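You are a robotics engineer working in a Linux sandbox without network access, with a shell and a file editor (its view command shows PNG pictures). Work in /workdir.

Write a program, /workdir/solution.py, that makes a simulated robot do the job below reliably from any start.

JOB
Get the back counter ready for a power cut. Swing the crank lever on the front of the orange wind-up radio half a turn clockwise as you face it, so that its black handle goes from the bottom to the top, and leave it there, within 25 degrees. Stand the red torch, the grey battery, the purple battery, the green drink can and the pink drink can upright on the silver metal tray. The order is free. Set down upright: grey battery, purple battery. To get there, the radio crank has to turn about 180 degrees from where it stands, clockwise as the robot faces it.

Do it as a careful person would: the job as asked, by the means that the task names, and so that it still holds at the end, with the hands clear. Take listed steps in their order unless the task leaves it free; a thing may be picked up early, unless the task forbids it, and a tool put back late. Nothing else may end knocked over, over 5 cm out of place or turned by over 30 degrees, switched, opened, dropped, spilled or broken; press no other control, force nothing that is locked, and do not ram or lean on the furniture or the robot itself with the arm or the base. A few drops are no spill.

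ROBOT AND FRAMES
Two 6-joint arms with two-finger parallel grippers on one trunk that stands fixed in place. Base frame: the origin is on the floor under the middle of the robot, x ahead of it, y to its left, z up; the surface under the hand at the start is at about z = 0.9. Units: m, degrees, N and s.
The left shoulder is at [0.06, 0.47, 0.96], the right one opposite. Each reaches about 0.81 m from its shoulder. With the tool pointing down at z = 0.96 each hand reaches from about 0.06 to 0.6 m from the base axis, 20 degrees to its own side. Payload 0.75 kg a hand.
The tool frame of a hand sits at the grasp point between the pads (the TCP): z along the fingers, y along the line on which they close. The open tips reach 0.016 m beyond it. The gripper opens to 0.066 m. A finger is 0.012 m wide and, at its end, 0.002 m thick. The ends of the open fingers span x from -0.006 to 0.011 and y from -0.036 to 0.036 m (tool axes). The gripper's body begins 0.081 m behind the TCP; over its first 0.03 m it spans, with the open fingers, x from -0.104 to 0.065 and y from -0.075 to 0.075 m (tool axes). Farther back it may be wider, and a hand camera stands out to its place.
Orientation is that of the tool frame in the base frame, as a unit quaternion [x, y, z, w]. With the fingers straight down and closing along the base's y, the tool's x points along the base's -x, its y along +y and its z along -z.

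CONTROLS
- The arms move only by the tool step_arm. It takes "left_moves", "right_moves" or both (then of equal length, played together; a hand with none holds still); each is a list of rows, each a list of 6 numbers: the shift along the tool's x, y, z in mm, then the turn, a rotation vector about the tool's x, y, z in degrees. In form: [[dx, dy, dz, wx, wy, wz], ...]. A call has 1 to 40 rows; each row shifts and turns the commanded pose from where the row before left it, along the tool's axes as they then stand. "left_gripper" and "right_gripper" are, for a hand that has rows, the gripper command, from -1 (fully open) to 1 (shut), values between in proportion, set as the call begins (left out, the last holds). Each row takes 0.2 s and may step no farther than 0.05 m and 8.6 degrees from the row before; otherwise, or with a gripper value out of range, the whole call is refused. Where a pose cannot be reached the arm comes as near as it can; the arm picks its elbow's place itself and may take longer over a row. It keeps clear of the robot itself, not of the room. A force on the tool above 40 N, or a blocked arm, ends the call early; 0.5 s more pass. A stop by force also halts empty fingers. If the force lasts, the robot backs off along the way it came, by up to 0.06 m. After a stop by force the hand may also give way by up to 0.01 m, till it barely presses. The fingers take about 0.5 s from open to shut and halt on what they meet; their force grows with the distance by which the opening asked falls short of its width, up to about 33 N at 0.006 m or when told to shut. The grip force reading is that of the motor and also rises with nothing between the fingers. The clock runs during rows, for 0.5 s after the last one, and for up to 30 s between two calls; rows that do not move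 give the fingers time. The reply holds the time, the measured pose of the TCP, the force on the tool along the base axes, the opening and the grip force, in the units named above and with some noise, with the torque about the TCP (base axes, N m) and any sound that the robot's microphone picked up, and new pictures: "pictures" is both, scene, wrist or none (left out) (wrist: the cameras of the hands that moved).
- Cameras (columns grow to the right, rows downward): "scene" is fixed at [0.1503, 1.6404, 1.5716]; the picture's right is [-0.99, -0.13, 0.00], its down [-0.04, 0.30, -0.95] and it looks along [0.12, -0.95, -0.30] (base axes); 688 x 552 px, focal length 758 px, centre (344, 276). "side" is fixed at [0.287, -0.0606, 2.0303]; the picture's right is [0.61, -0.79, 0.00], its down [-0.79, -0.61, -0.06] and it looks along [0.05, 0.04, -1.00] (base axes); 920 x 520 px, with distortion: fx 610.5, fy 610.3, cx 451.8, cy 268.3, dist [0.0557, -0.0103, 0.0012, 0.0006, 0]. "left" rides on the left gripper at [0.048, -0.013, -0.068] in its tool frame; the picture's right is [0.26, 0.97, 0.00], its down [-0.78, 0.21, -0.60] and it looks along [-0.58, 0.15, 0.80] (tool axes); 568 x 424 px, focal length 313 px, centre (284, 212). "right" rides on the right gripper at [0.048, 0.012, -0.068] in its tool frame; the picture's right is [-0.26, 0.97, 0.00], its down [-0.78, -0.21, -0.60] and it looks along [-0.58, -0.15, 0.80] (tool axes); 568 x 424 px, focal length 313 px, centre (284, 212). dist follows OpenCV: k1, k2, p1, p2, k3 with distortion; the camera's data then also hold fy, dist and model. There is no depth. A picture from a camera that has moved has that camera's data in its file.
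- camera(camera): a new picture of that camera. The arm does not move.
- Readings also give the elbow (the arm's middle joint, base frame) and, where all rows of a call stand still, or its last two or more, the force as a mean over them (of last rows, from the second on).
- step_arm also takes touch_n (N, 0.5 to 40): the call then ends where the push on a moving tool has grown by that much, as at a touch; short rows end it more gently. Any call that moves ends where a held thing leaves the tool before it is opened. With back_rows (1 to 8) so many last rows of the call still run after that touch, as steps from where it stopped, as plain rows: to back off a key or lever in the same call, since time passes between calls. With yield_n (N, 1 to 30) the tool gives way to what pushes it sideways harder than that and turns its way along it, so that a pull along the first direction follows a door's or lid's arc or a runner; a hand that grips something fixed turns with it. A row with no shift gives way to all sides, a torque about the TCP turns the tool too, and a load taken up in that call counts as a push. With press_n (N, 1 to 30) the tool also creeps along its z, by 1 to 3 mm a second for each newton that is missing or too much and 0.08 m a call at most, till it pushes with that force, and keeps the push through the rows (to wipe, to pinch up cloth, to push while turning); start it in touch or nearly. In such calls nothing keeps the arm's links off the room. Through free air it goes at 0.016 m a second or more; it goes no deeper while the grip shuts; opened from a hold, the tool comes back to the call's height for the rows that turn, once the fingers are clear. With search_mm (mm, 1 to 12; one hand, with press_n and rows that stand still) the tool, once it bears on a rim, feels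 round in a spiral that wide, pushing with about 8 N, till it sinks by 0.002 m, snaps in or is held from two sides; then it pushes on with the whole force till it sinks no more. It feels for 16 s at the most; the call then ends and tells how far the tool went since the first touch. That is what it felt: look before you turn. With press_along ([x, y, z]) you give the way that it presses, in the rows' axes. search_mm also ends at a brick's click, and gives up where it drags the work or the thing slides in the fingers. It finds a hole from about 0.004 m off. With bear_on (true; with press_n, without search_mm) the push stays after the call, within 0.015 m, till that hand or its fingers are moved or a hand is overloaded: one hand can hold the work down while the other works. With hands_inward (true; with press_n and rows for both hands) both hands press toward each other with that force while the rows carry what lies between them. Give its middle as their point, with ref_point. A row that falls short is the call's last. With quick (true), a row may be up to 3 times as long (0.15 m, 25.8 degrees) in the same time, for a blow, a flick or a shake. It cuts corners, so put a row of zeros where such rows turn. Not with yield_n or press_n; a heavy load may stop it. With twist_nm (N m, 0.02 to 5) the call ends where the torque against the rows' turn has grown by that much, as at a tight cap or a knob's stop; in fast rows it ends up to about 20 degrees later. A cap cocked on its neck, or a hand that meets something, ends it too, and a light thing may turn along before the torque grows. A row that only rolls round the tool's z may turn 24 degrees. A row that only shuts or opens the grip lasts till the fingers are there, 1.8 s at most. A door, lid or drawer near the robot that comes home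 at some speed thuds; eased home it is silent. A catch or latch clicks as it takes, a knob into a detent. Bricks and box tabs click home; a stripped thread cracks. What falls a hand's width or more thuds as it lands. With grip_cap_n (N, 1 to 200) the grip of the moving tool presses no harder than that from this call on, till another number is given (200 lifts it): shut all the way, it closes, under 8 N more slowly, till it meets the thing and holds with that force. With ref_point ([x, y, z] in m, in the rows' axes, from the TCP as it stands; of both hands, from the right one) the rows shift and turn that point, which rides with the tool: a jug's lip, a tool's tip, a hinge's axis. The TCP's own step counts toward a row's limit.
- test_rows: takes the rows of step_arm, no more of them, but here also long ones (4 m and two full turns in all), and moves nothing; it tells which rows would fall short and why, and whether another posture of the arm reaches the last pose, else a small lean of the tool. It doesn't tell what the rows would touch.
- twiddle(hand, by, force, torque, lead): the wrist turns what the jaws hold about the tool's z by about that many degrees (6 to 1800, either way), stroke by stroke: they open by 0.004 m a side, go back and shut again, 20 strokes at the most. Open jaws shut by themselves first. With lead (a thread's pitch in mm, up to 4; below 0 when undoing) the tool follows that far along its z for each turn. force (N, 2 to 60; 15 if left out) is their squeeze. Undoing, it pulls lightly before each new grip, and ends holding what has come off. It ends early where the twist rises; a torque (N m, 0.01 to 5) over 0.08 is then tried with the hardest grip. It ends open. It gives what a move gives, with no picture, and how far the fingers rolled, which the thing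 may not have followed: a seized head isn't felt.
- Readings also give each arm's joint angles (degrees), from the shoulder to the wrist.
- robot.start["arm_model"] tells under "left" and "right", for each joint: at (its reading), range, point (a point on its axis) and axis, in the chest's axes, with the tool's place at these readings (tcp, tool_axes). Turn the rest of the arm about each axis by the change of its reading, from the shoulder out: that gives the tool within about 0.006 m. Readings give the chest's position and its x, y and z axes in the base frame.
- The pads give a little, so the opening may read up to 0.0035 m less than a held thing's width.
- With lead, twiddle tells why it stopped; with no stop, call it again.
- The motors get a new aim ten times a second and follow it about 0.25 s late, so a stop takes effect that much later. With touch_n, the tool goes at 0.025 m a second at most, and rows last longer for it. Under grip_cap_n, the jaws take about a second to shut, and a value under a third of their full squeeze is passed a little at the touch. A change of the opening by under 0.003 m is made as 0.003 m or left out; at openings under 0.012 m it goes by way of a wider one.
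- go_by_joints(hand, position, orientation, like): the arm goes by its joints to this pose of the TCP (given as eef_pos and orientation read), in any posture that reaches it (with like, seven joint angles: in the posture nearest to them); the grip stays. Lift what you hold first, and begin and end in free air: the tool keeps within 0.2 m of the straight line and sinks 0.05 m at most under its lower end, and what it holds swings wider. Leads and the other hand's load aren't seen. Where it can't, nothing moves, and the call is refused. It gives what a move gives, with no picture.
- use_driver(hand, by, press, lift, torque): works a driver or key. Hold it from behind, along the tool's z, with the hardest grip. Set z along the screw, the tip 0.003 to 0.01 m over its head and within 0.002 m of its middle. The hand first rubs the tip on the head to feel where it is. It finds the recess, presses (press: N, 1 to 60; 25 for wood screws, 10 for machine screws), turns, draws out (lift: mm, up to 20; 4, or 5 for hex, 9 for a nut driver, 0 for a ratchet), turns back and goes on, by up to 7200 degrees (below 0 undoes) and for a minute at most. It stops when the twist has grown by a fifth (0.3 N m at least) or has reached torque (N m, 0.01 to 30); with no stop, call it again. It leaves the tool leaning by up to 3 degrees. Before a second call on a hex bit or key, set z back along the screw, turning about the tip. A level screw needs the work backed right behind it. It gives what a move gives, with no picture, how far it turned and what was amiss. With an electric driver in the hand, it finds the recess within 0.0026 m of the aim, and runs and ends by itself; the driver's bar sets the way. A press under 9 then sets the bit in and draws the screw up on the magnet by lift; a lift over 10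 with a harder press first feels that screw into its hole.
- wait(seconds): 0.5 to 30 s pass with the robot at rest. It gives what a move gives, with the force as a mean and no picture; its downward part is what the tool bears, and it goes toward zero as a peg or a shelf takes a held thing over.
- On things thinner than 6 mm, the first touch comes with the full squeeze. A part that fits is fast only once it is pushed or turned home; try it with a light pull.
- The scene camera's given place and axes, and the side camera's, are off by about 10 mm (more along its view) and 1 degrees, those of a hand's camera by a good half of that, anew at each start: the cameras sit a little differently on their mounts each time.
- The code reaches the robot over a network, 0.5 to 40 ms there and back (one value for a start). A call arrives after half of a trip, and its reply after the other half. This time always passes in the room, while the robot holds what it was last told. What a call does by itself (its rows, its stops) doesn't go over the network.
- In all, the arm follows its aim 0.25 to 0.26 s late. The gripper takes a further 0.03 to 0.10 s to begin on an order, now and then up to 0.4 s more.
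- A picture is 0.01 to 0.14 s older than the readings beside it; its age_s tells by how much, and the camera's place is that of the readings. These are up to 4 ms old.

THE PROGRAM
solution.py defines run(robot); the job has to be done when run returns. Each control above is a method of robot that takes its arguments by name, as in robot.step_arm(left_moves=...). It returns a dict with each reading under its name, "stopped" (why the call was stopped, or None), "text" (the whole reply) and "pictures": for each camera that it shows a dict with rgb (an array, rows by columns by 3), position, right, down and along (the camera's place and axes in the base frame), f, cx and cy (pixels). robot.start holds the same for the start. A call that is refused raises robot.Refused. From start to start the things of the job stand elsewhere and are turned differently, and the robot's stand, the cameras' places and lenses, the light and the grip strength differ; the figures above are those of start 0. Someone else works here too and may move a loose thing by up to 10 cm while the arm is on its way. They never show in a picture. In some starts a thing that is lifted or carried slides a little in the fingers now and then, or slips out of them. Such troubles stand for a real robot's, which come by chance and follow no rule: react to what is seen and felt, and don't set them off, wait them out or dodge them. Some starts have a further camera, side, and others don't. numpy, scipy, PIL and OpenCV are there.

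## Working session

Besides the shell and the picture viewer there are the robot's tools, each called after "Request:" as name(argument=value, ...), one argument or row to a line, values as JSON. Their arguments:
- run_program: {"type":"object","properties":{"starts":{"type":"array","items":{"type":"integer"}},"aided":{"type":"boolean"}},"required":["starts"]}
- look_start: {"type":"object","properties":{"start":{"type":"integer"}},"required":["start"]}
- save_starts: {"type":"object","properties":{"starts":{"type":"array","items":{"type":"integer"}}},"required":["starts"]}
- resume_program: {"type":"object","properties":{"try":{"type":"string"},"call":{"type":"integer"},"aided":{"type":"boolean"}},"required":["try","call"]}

Start 0 reads:
time: 0.0
left_eef_pos: [0.2745, 0.0954, 1.1134]
left_orientation: [-0.001, 1.0, 0.006, -0.002]
left_ft_force: [-0.6, 2.2, -1.2]
left_wrist_torque: [0.04, 0.0, -0.03]
left_width: 0.0659
left_finger_force: 0.0
left_joint angles: [60.3, 17.4, 0.0, 56.2, -0.1, 107.1, 60.3]
left_elbow: [0.1329, 0.343, 1.2279]
right_eef_pos: [0.2592, -0.13, 1.1143]
right_orientation: [-0.001, 1.0, -0.005, -0.002]
right_ft_force: [-0.2, 0.0, 0.2]
right_wrist_torque: [0.0, -0.02, -0.02]
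right_width: 0.0659
right_finger_force: 0.1
right_joint angles: [59.6, 8.5, 0.0, 68.7, 0.0, 103.4, 59.5]
right_elbow: [0.1121, -0.381, 1.2481]
chest position: [-0.0001, 0.0001, 0.9599]
chest axes: [[1.0, 0.0004, 0.0], [-0.0004, 1.0, 0.0], [0.0, 0.0, 1.0]]
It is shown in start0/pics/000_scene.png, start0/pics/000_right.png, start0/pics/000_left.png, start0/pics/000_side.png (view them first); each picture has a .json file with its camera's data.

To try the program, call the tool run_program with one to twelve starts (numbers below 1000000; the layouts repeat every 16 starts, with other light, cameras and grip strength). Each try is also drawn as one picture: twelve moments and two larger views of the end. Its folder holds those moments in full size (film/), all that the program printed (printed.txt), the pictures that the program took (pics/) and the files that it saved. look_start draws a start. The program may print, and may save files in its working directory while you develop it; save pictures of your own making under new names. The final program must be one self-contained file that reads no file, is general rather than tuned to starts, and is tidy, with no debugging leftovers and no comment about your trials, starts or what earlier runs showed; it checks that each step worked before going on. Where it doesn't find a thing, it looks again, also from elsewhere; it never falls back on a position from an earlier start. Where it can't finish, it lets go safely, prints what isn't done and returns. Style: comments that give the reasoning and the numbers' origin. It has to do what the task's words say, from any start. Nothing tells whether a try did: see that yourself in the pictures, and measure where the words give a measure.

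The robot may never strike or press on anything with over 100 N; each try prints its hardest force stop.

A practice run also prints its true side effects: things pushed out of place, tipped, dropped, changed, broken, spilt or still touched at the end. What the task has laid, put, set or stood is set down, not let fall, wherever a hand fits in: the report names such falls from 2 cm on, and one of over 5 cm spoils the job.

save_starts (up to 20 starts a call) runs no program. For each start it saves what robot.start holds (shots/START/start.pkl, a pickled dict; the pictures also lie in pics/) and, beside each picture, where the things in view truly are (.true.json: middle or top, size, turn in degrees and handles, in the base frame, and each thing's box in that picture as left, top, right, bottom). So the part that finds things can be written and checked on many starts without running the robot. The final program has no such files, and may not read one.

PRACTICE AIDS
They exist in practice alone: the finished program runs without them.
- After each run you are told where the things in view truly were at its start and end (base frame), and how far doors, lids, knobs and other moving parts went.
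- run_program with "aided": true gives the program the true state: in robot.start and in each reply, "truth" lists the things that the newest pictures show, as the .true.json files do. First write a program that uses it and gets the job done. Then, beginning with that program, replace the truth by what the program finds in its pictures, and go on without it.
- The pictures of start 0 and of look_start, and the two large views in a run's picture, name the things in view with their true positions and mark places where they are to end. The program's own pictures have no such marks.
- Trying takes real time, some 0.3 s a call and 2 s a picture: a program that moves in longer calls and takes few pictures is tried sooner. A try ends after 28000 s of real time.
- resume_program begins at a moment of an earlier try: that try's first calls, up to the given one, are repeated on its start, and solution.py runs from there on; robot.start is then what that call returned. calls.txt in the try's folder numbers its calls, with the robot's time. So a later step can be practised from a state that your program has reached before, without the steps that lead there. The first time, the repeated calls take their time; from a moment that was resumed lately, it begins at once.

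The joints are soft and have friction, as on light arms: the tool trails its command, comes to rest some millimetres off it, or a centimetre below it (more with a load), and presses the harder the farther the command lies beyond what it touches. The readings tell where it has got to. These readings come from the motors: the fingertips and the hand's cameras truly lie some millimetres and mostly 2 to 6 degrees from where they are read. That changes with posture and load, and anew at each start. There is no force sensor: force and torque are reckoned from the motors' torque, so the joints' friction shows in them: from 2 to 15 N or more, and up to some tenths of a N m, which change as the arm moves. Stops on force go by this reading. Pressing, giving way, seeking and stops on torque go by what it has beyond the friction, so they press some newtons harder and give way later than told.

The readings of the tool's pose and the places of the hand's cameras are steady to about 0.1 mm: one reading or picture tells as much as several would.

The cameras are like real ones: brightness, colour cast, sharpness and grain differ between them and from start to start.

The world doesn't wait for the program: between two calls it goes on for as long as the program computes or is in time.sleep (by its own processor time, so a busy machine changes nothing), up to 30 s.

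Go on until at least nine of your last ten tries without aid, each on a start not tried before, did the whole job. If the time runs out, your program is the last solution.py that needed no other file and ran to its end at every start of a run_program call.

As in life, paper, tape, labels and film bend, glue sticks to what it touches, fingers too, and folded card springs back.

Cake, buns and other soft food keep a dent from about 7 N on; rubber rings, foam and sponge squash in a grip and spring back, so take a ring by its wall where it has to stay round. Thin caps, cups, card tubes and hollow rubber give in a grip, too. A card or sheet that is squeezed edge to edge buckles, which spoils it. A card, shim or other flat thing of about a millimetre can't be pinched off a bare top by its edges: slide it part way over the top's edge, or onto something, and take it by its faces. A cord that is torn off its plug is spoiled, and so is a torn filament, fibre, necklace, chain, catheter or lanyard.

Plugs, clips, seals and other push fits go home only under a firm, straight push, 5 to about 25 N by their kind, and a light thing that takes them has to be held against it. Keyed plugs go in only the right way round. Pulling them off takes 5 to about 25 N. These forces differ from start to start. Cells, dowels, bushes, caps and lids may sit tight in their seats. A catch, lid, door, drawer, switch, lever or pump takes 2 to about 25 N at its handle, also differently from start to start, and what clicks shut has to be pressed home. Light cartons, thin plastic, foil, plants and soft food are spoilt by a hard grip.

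```bash
cd /workdir; ls -laR . | head -50; cat start0/pics/*.json; nproc; free -g; python3 -c "import cv2, scipy, numpy; print(cv2.__version__, scipy.__version__, numpy.__version__)"
```

```text
.:
total 16
drwxr-xr-x  4 agent agent 4096 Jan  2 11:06 .
drwxr-xr-x 22 root  root  4096 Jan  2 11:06 ..
drwxr-xr-x  2 agent agent 4096 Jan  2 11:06 pics
drwxr-xr-x  3 agent agent 4096 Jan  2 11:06 start0

./pics:
total 8
drwxr-xr-x 2 agent agent 4096 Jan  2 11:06 .
drwxr-xr-x 4 agent agent 4096 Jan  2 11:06 ..

./start0:
total 12
drwxr-xr-x 3 agent agent 4096 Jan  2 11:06 .
drwxr-xr-x 4 agent agent 4096 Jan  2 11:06 ..
drwxr-xr-x 2 agent agent 4096 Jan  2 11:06 pics

./start0/pics:
total 1956
drwxr-xr-x 2 agent agent   4096 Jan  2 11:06 .
drwxr-xr-x 3 agent agent   4096 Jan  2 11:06 ..
-rw-r--r-- 1 agent agent    197 Jan  1  1970 000_left.json
-rw-r--r-- 1 agent agent 354404 Jan  1  1970 000_left.png
-rw-r--r-- 1 agent agent    200 Jan  1  1970 000_right.json
-rw-r--r-- 1 agent agent 359202 Jan  1  1970 000_right.png
-rw-r--r-- 1 agent agent    198 Jan  1  1970 000_scene.json
-rw-r--r-- 1 agent agent 636175 Jan  1  1970 000_scene.png
-rw-r--r-- 1 agent agent    275 Jan  1  1970 000_side.json
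-rw-r--r-- 1 agent agent 622023 Jan  1  1970 000_side.png
{"position": [0.2273, 0.0826, 1.1819], "right": [-0.2582, 0.966, 0.0133], "down": [0.7772, 0.1995, 0.5968], "along": [0.5739, 0.1644, -0.8023], "f": 312.7, "cx": 284.0, "cy": 212.0, "age_s": 0.032}{"position": [0.2126, -0.1171, 1.1834], "right": [0.2536, 0.9673, -0.0103], "down": [0.7786, -0.1978, 0.5956], "along": [0.5741, -0.159, -0.8033], "f": 312.7, "cx": 284.0, "cy": 212.0, "age_s": 0.029}{"position": [0.1503, 1.6404, 1.5716], "right": [-0.9915, -0.1298, 0.0], "down": [-0.039, 0.2975, -0.9539], "along": [0.1239, -0.9458, -0.3001], "f": 758.3, "cx": 344.0, "cy": 276.0, "age_s": 0.042}{"position": [0.287, -0.0606, 2.0303], "right": [0.6126, -0.7904, 0.0], "down": [-0.7891, -0.6115, -0.0582], "along": [0.046, 0.0357, -0.9983], "f": 610.5, "cx": 451.8, "cy": 268.3, "fy": 610.3, "dist": [0.0557, -0.0103, 0.0012, 0.0006, 0], "model": "radial", "age_s": 0.028}2
               total        used        free      shared  buff/cache   available
Mem:               3           0           3           0           0           3
Swap:              0           0           0
4.12.0 1.16.1 2.3.5
```

View /workdir/start0/pics/000_scene.png

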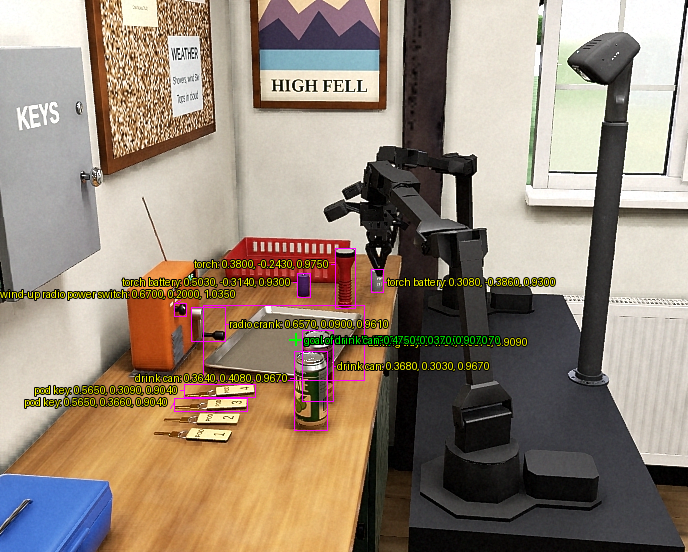

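View /workdir/start0/pics/000_side.png

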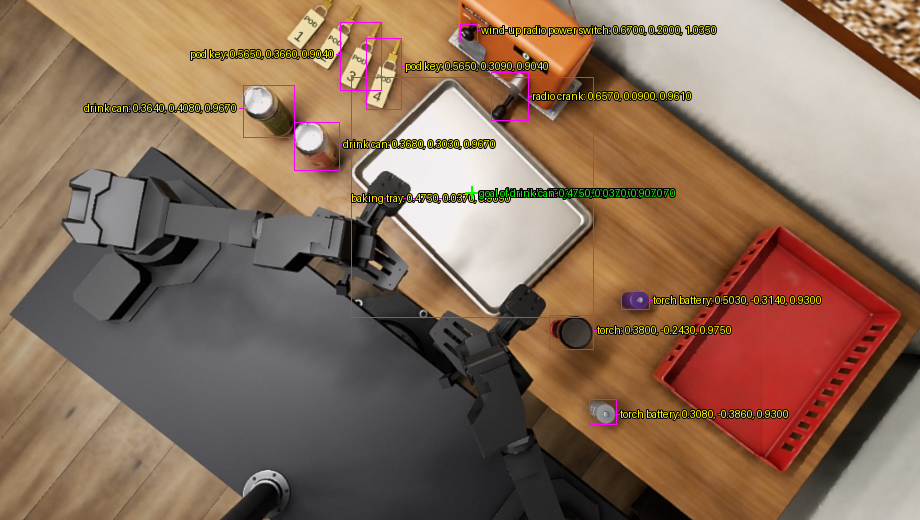

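View /workdir/start0/pics/000_left.png

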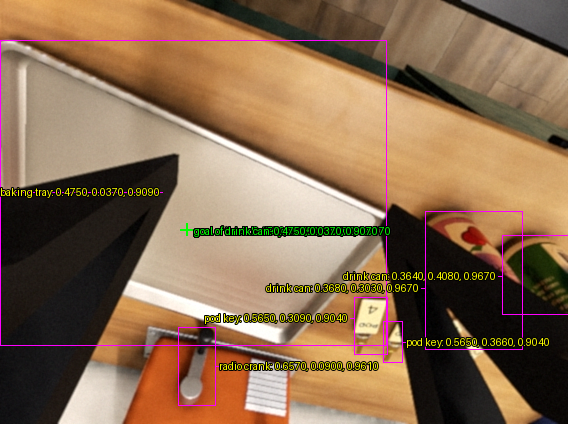

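View /workdir/start0/pics/000_right.png

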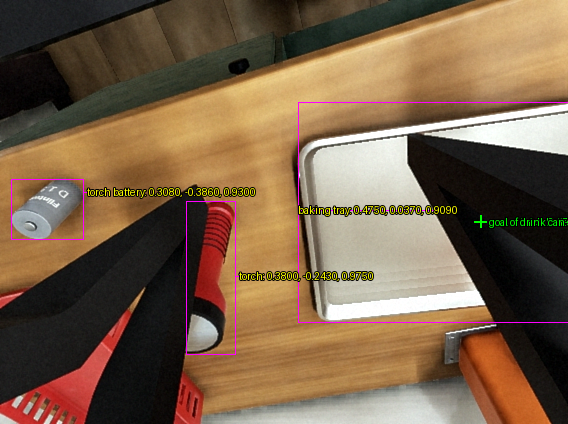

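Request:
save_starts(
  starts=[0,1,2,3,4,5,6,7,8,9,10,11,12,13,14,15],
)

```text
shots/0: start.pkl, pics/000_scene.true.json, pics/000_right.true.json, pics/000_left.true.json, pics/000_side.true.json
shots/1: start.pkl, pics/000_scene.true.json, pics/000_right.true.json, pics/000_left.true.json, pics/000_side.true.json
shots/2: start.pkl, pics/000_scene.true.json, pics/000_right.true.json, pics/000_left.true.json, pics/000_side.true.json
shots/3: start.pkl, pics/000_scene.true.json, pics/000_right.true.json, pics/000_left.true.json, pics/000_side.true.json
shots/4: start.pkl, pics/000_scene.true.json, pics/000_right.true.json, pics/000_left.true.json, pics/000_side.true.json
shots/5: start.pkl, pics/000_scene.true.json, pics/000_right.true.json, pics/000_left.true.json, pics/000_side.true.json
shots/6: start.pkl, pics/000_scene.true.json, pics/000_right.true.json, pics/000_left.true.json, pics/000_side.true.json
shots/7: start.pkl, pics/000_scene.true.json, pics/000_right.true.json, pics/000_left.true.json, pics/000_side.true.json
shots/8: start.pkl, pics/000_scene.true.json, pics/000_right.true.json, pics/000_left.true.json, pics/000_side.true.json
shots/9: start.pkl, pics/000_scene.true.json, pics/000_right.true.json, pics/000_left.true.json, pics/000_side.true.json
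shots/10: start.pkl, pics/000_scene.true.json, pics/000_right.true.json, pics/000_left.true.json, pics/000_side.true.json
shots/11: start.pkl, pics/000_scene.true.json, pics/000_right.true.json, pics/000_left.true.json, pics/000_side.true.json
shots/12: start.pkl, pics/000_scene.true.json, pics/000_right.true.json, pics/000_left.true.json, pics/000_side.true.json
shots/13: start.pkl, pics/000_scene.true.json, pics/000_right.true.json, pics/000_left.true.json, pics/000_side.true.json
shots/14: start.pkl, pics/000_scene.true.json, pics/000_right.true.json, pics/000_left.true.json, pics/000_side.true.json
shots/15: start.pkl, pics/000_scene.true.json, pics/000_right.true.json, pics/000_left.true.json, pics/000_side.true.json
```

```bash
cd /workdir; ls -R shots/0 shots/1; cat shots/0/pics/000_scene.true.json; echo; cat shots/0/pics/000_side.true.json; echo; python3 -c "
import pickle
d=pickle.load(open('shots/0/start.pkl','rb'))
for k,v in d.items():
    if k=='pictures':
        for c,p in v.items():
            print(c,{kk:(vv if kk!='rgb' else vv.shape) for kk,vv in p.items()})
    else: print(k,':',v)
"
```

```text
shots/0:
pics
start.pkl

shots/0/pics:
000_left.json
000_left.png
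000_left.true.json
000_right.json
000_right.png
000_right.true.json
000_scene.json
000_scene.png
000_scene.true.json
000_side.json
000_side.png
000_side.true.json

shots/1:
pics
start.pkl

shots/1/pics:
000_left.json
000_left.png
000_left.true.json
000_right.json
000_right.png
000_right.true.json
000_scene.json
000_scene.png
000_scene.true.json
000_side.json
000_side.png
000_side.true.json
{"time_s": 0.0, "things": [{"name": "radio crank", "centre": [0.657, 0.09, 0.961], "handles": [[0.623, 0.09, 0.935]], "moves": "turns", "axis": [1.0, 0.0, 0.0], "pivot": [0.685, 0.09, 0.985], "now": 0.0, "shut_open": [0.0, 360.0], "box": [191, 307, 225, 341]}, {"name": "torch battery", "centre": [0.308, -0.386, 0.93], "size": [0.033, 0.033, 0.061], "yaw": -103.0, "tilt": 0, "foot_top_z": [0.9, 0.961], "box": [371, 269, 383, 292]}, {"name": "baking tray", "centre": [0.475, 0.037, 0.909], "size": [0.39, 0.27, 0.018], "yaw": 82.0, "tilt": 0, "foot_top_z": [0.9, 0.918], "box": [203, 305, 364, 380]}, {"name": "torch", "centre": [0.38, -0.243, 0.975], "size": [0.054, 0.054, 0.15], "yaw": 52.0, "tilt": 0, "foot_top_z": [0.9, 1.05], "box": [335, 248, 355, 308]}, {"name": "torch battery", "centre": [0.503, -0.314, 0.93], "size": [0.033, 0.033, 0.061], "yaw": 45.0, "tilt": 0, "foot_top_z": [0.9, 0.961], "box": [297, 273, 310, 297]}, {"name": "drink can", "centre": [0.364, 0.408, 0.967], "size": [0.058, 0.058, 0.134], "yaw": 133.0, "tilt": 0, "foot_top_z": [0.9, 1.034], "box": [294, 351, 327, 430]}, {"name": "drink can", "centre": [0.368, 0.303, 0.967], "size": [0.058, 0.058, 0.134], "yaw": -91.0, "tilt": 0, "foot_top_z": [0.9, 1.034], "box": [302, 330, 333, 401]}, {"name": "pod key", "centre": [0.565, 0.309, 0.904], "size": [0.034, 0.138, 0.008], "yaw": -72.0, "tilt": 0, "foot_top_z": [0.9, 0.908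], "box": [184, 384, 255, 397]}, {"name": "wind-up radio power switch", "centre": [0.67, 0.2, 1.035], "handles": [[0.666, 0.2, 1.035]], "moves": "turns", "axis": [1.0, 0.0, 0.0], "pivot": [0.685, 0.2, 1.035], "now": 0.0, "shut_open": [0.0, 90.0], "box": [174, 303, 186, 316]}, {"name": "pod key", "centre": [0.565, 0.366, 0.904], "size": [0.034, 0.138, 0.008], "yaw": -78.0, "tilt": 0, "foot_top_z": [0.9, 0.908], "box": [174, 398, 247, 411]}]}
{"time_s": 0.0, "things": [{"name": "radio crank", "centre": [0.657, 0.09, 0.961], "handles": [[0.623, 0.09, 0.935]], "moves": "turns", "axis": [1.0, 0.0, 0.0], "pivot": [0.685, 0.09, 0.985], "now": 0.0, "shut_open": [0.0, 360.0], "box": [491, 72, 528, 120]}, {"name": "torch battery", "centre": [0.308, -0.386, 0.93], "size": [0.033, 0.033, 0.061], "yaw": -103.0, "tilt": 0, "foot_top_z": [0.9, 0.961], "box": [589, 399, 616, 424]}, {"name": "baking tray", "centre": [0.475, 0.037, 0.909], "size": [0.39, 0.27, 0.018], "yaw": 82.0, "tilt": 0, "foot_top_z": [0.9, 0.918], "box": [351, 77, 593, 317]}, {"name": "torch", "centre": [0.38, -0.243, 0.975], "size": [0.054, 0.054, 0.15], "yaw": 52.0, "tilt": 0, "foot_top_z": [0.9, 1.05], "box": [549, 315, 593, 349]}, {"name": "torch battery", "centre": [0.503, -0.314, 0.93], "size": [0.033, 0.033, 0.061], "yaw": 45.0, "tilt": 0, "foot_top_z": [0.9, 0.961], "box": [621, 291, 649, 309]}, {"name": "drink can", "centre": [0.364, 0.408, 0.967], "size": [0.058, 0.058, 0.134], "yaw": 133.0, "tilt": 0, "foot_top_z": [0.9, 1.034], "box": [243, 85, 294, 137]}, {"name": "drink can", "centre": [0.368, 0.303, 0.967], "size": [0.058, 0.058, 0.134], "yaw": -91.0, "tilt": 0, "foot_top_z": [0.9, 1.034], "box": [294, 122, 339, 170]}, {"name": "pod key", "centre": [0.565, 0.309, 0.904], "size": [0.034, 0.138, 0.008],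 "yaw": -72.0, "tilt": 0, "foot_top_z": [0.9, 0.908], "box": [366, 38, 401, 109]}, {"name": "wind-up radio power switch", "centre": [0.67, 0.2, 1.035], "handles": [[0.666, 0.2, 1.035]], "moves": "turns", "axis": [1.0, 0.0, 0.0], "pivot": [0.685, 0.2, 1.035], "now": 0.0, "shut_open": [0.0, 90.0], "box": [460, 24, 477, 41]}, {"name": "pod key", "centre": [0.565, 0.366, 0.904], "size": [0.034, 0.138, 0.008], "yaw": -78.0, "tilt": 0, "foot_top_z": [0.9, 0.908], "box": [340, 22, 381, 90]}]}
stopped : None
text : time: 0.0
left_eef_pos: [0.2745, 0.0954, 1.1134]
left_orientation: [-0.001, 1.0, 0.006, -0.002]
left_ft_force: [-0.6, 2.2, -1.2]
left_wrist_torque: [0.04, 0.0, -0.03]
left_width: 0.0659
left_finger_force: 0.0
left_joint angles: [60.3, 17.4, 0.0, 56.2, -0.1, 107.1, 60.3]
left_elbow: [0.1329, 0.343, 1.2279]
right_eef_pos: [0.2592, -0.13, 1.1143]
right_orientation: [-0.001, 1.0, -0.005, -0.002]
right_ft_force: [-0.2, 0.0, 0.2]
right_wrist_torque: [0.0, -0.02, -0.02]
right_width: 0.0659
right_finger_force: 0.1
right_joint angles: [59.6, 8.5, 0.0, 68.7, 0.0, 103.4, 59.5]
right_elbow: [0.1121, -0.381, 1.2481]
chest position: [-0.0001, 0.0001, 0.9599]
chest axes: [[1.0, 0.0004, 0.0], [-0.0004, 1.0, 0.0], [0.0, 0.0, 1.0]]
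time : 0.0
left_eef_pos : [0.2745, 0.0954, 1.1134]
left_orientation : [-0.001, 1.0, 0.006, -0.002]
left_ft_force : [-0.6, 2.2, -1.2]
left_wrist_torque : [0.04, 0.0, -0.03]
left_width : 0.0659
left_finger_force : 0.0
left_joint angles : [60.3, 17.4, 0.0, 56.2, -0.1, 107.1, 60.3]
left_elbow : [0.1329, 0.343, 1.2279]
right_eef_pos : [0.2592, -0.13, 1.1143]
right_orientation : [-0.001, 1.0, -0.005, -0.002]
right_ft_force : [-0.2, 0.0, 0.2]
right_wrist_torque : [0.0, -0.02, -0.02]
right_width : 0.0659
right_finger_force : 0.1
right_joint angles : [59.6, 8.5, 0.0, 68.7, 0.0, 103.4, 59.5]
right_elbow : [0.1121, -0.381, 1.2481]
chest position : [-0.0001, 0.0001, 0.9599]
chest axes : [[1.0, 0.0004, 0.0], [-0.0004, 1.0, 0.0], [0.0, 0.0, 1.0]]
scene {'position': array([0.1503, 1.6404, 1.5716]), 'right': array([-0.9915, -0.1298,  0.    ]), 'down': array([-0.039 ,  0.2975, -0.9539]), 'along': array([ 0.1239, -0.9458, -0.3001]), 'f': 758.3, 'cx': 344.0, 'cy': 276.0, 'age_s': 0.042, 'rgb': (552, 688, 3)}
right {'position': array([ 0.2126, -0.1171,  1.1834]), 'right': array([ 0.2536,  0.9673, -0.0103]), 'down': array([ 0.7786, -0.1978,  0.5956]), 'along': array([ 0.5741, -0.159 , -0.8033]), 'f': 312.7, 'cx': 284.0, 'cy': 212.0, 'age_s': 0.029, 'rgb': (424, 568, 3)}
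left {'position': array([0.2273, 0.0826, 1.1819]), 'right': array([-0.2582,  0.966 ,  0.0133]), 'down': array([0.7772, 0.1995, 0.5968]), 'along': array([ 0.5739,  0.1644, -0.8023]), 'f': 312.7, 'cx': 284.0, 'cy': 212.0, 'age_s': 0.032, 'rgb': (424, 568, 3)}
side {'position': array([ 0.287 , -0.0606,  2.0303]), 'right': array([ 0.6126, -0.7904,  0.    ]), 'down': array([-0.7891, -0.6115, -0.0582]), 'along': array([ 0.046 ,  0.0357, -0.9983]), 'f': 610.5, 'cx': 451.8, 'cy': 268.3, 'fy': 610.3, 'dist': array([ 0.0557, -0.0103,  0.0012,  0.0006,  0.    ]), 'model': 'radial', 'age_s': 0.028, 'rgb': (520, 920, 3)}
arm_model : {'left': {'at': [60.26, 17.4, 0.0, 56.2, -0.12, 107.13, 60.27], 'range': [[-175.0, 175.0], [-104.0, 70.0], [0.0, 0.0], [2.0, 178.0], [-175.0, 175.0], [-105.0, 126.0], [-175.0, 175.0]], 'point': [[0.06, 0.47, -0.048], [0.06, 0.47, 0.0], [0.06, 0.47, 0.0], [0.1327, 0.3427, 0.2685], [0.2279, 0.1762, 0.3249], [0.2755, 0.0929, 0.3531], [0.275, 0.0941, 0.2484]], 'axis': [[0.0, 0.0, -1.0], [0.8683, 0.4961, 0.0], [0.0, 0.0, 0.0], [0.8683, 0.4961, 0.0], [-0.4759, 0.833, -0.2823], [0.868, 0.4966, 0.0021], [0.0046, -0.0121, 0.9999]], 'slides': [False, False, False, False, False, False, False], 'tcp': [0.2746, 0.0953, 0.1534], 'tool_axes': [[-1.0, -0.0016, 0.0038], [-0.0016, 0.9999, 0.0121], [-0.0038, 0.0121, -0.9999]]}, 'right': {'at': [59.64, 8.54, 0.0, 68.71, -0.04, 103.39, 59.48], 'range': [[-175.0, 175.0], [-104.0, 70.0], [0.0, 0.0], [2.0, 178.0], [-175.0, 175.0], [-105.0, 126.0], [-175.0, 175.0]], 'point': [[0.06, -0.47, -0.0481], [0.06, -0.47, 0.0], [0.06, -0.47, 0.0], [0.1123, -0.3807, 0.2878], [0.2109, -0.2124, 0.332], [0.2602, -0.1283, 0.354], [0.2596, -0.1293, 0.2493]], 'axis': [[0.0, 0.0, 1.0], [-0.8629, 0.5054, 0.0], [0.0, 0.0, 0.0], [-0.8629, 0.5054, 0.0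], [0.4929, 0.8416, 0.2207], [-0.8628, 0.5055, -0.0007], [-0.005, -0.0099, -0.9999]], 'slides': [False, False, False, False, False, False, False], 'tcp': [0.2592, -0.1302, 0.1543], 'tool_axes': [[-1.0, -0.0018, 0.0043], [-0.0019, 1.0, -0.0099], [-0.0042, -0.0099, -0.9999]]}}
```

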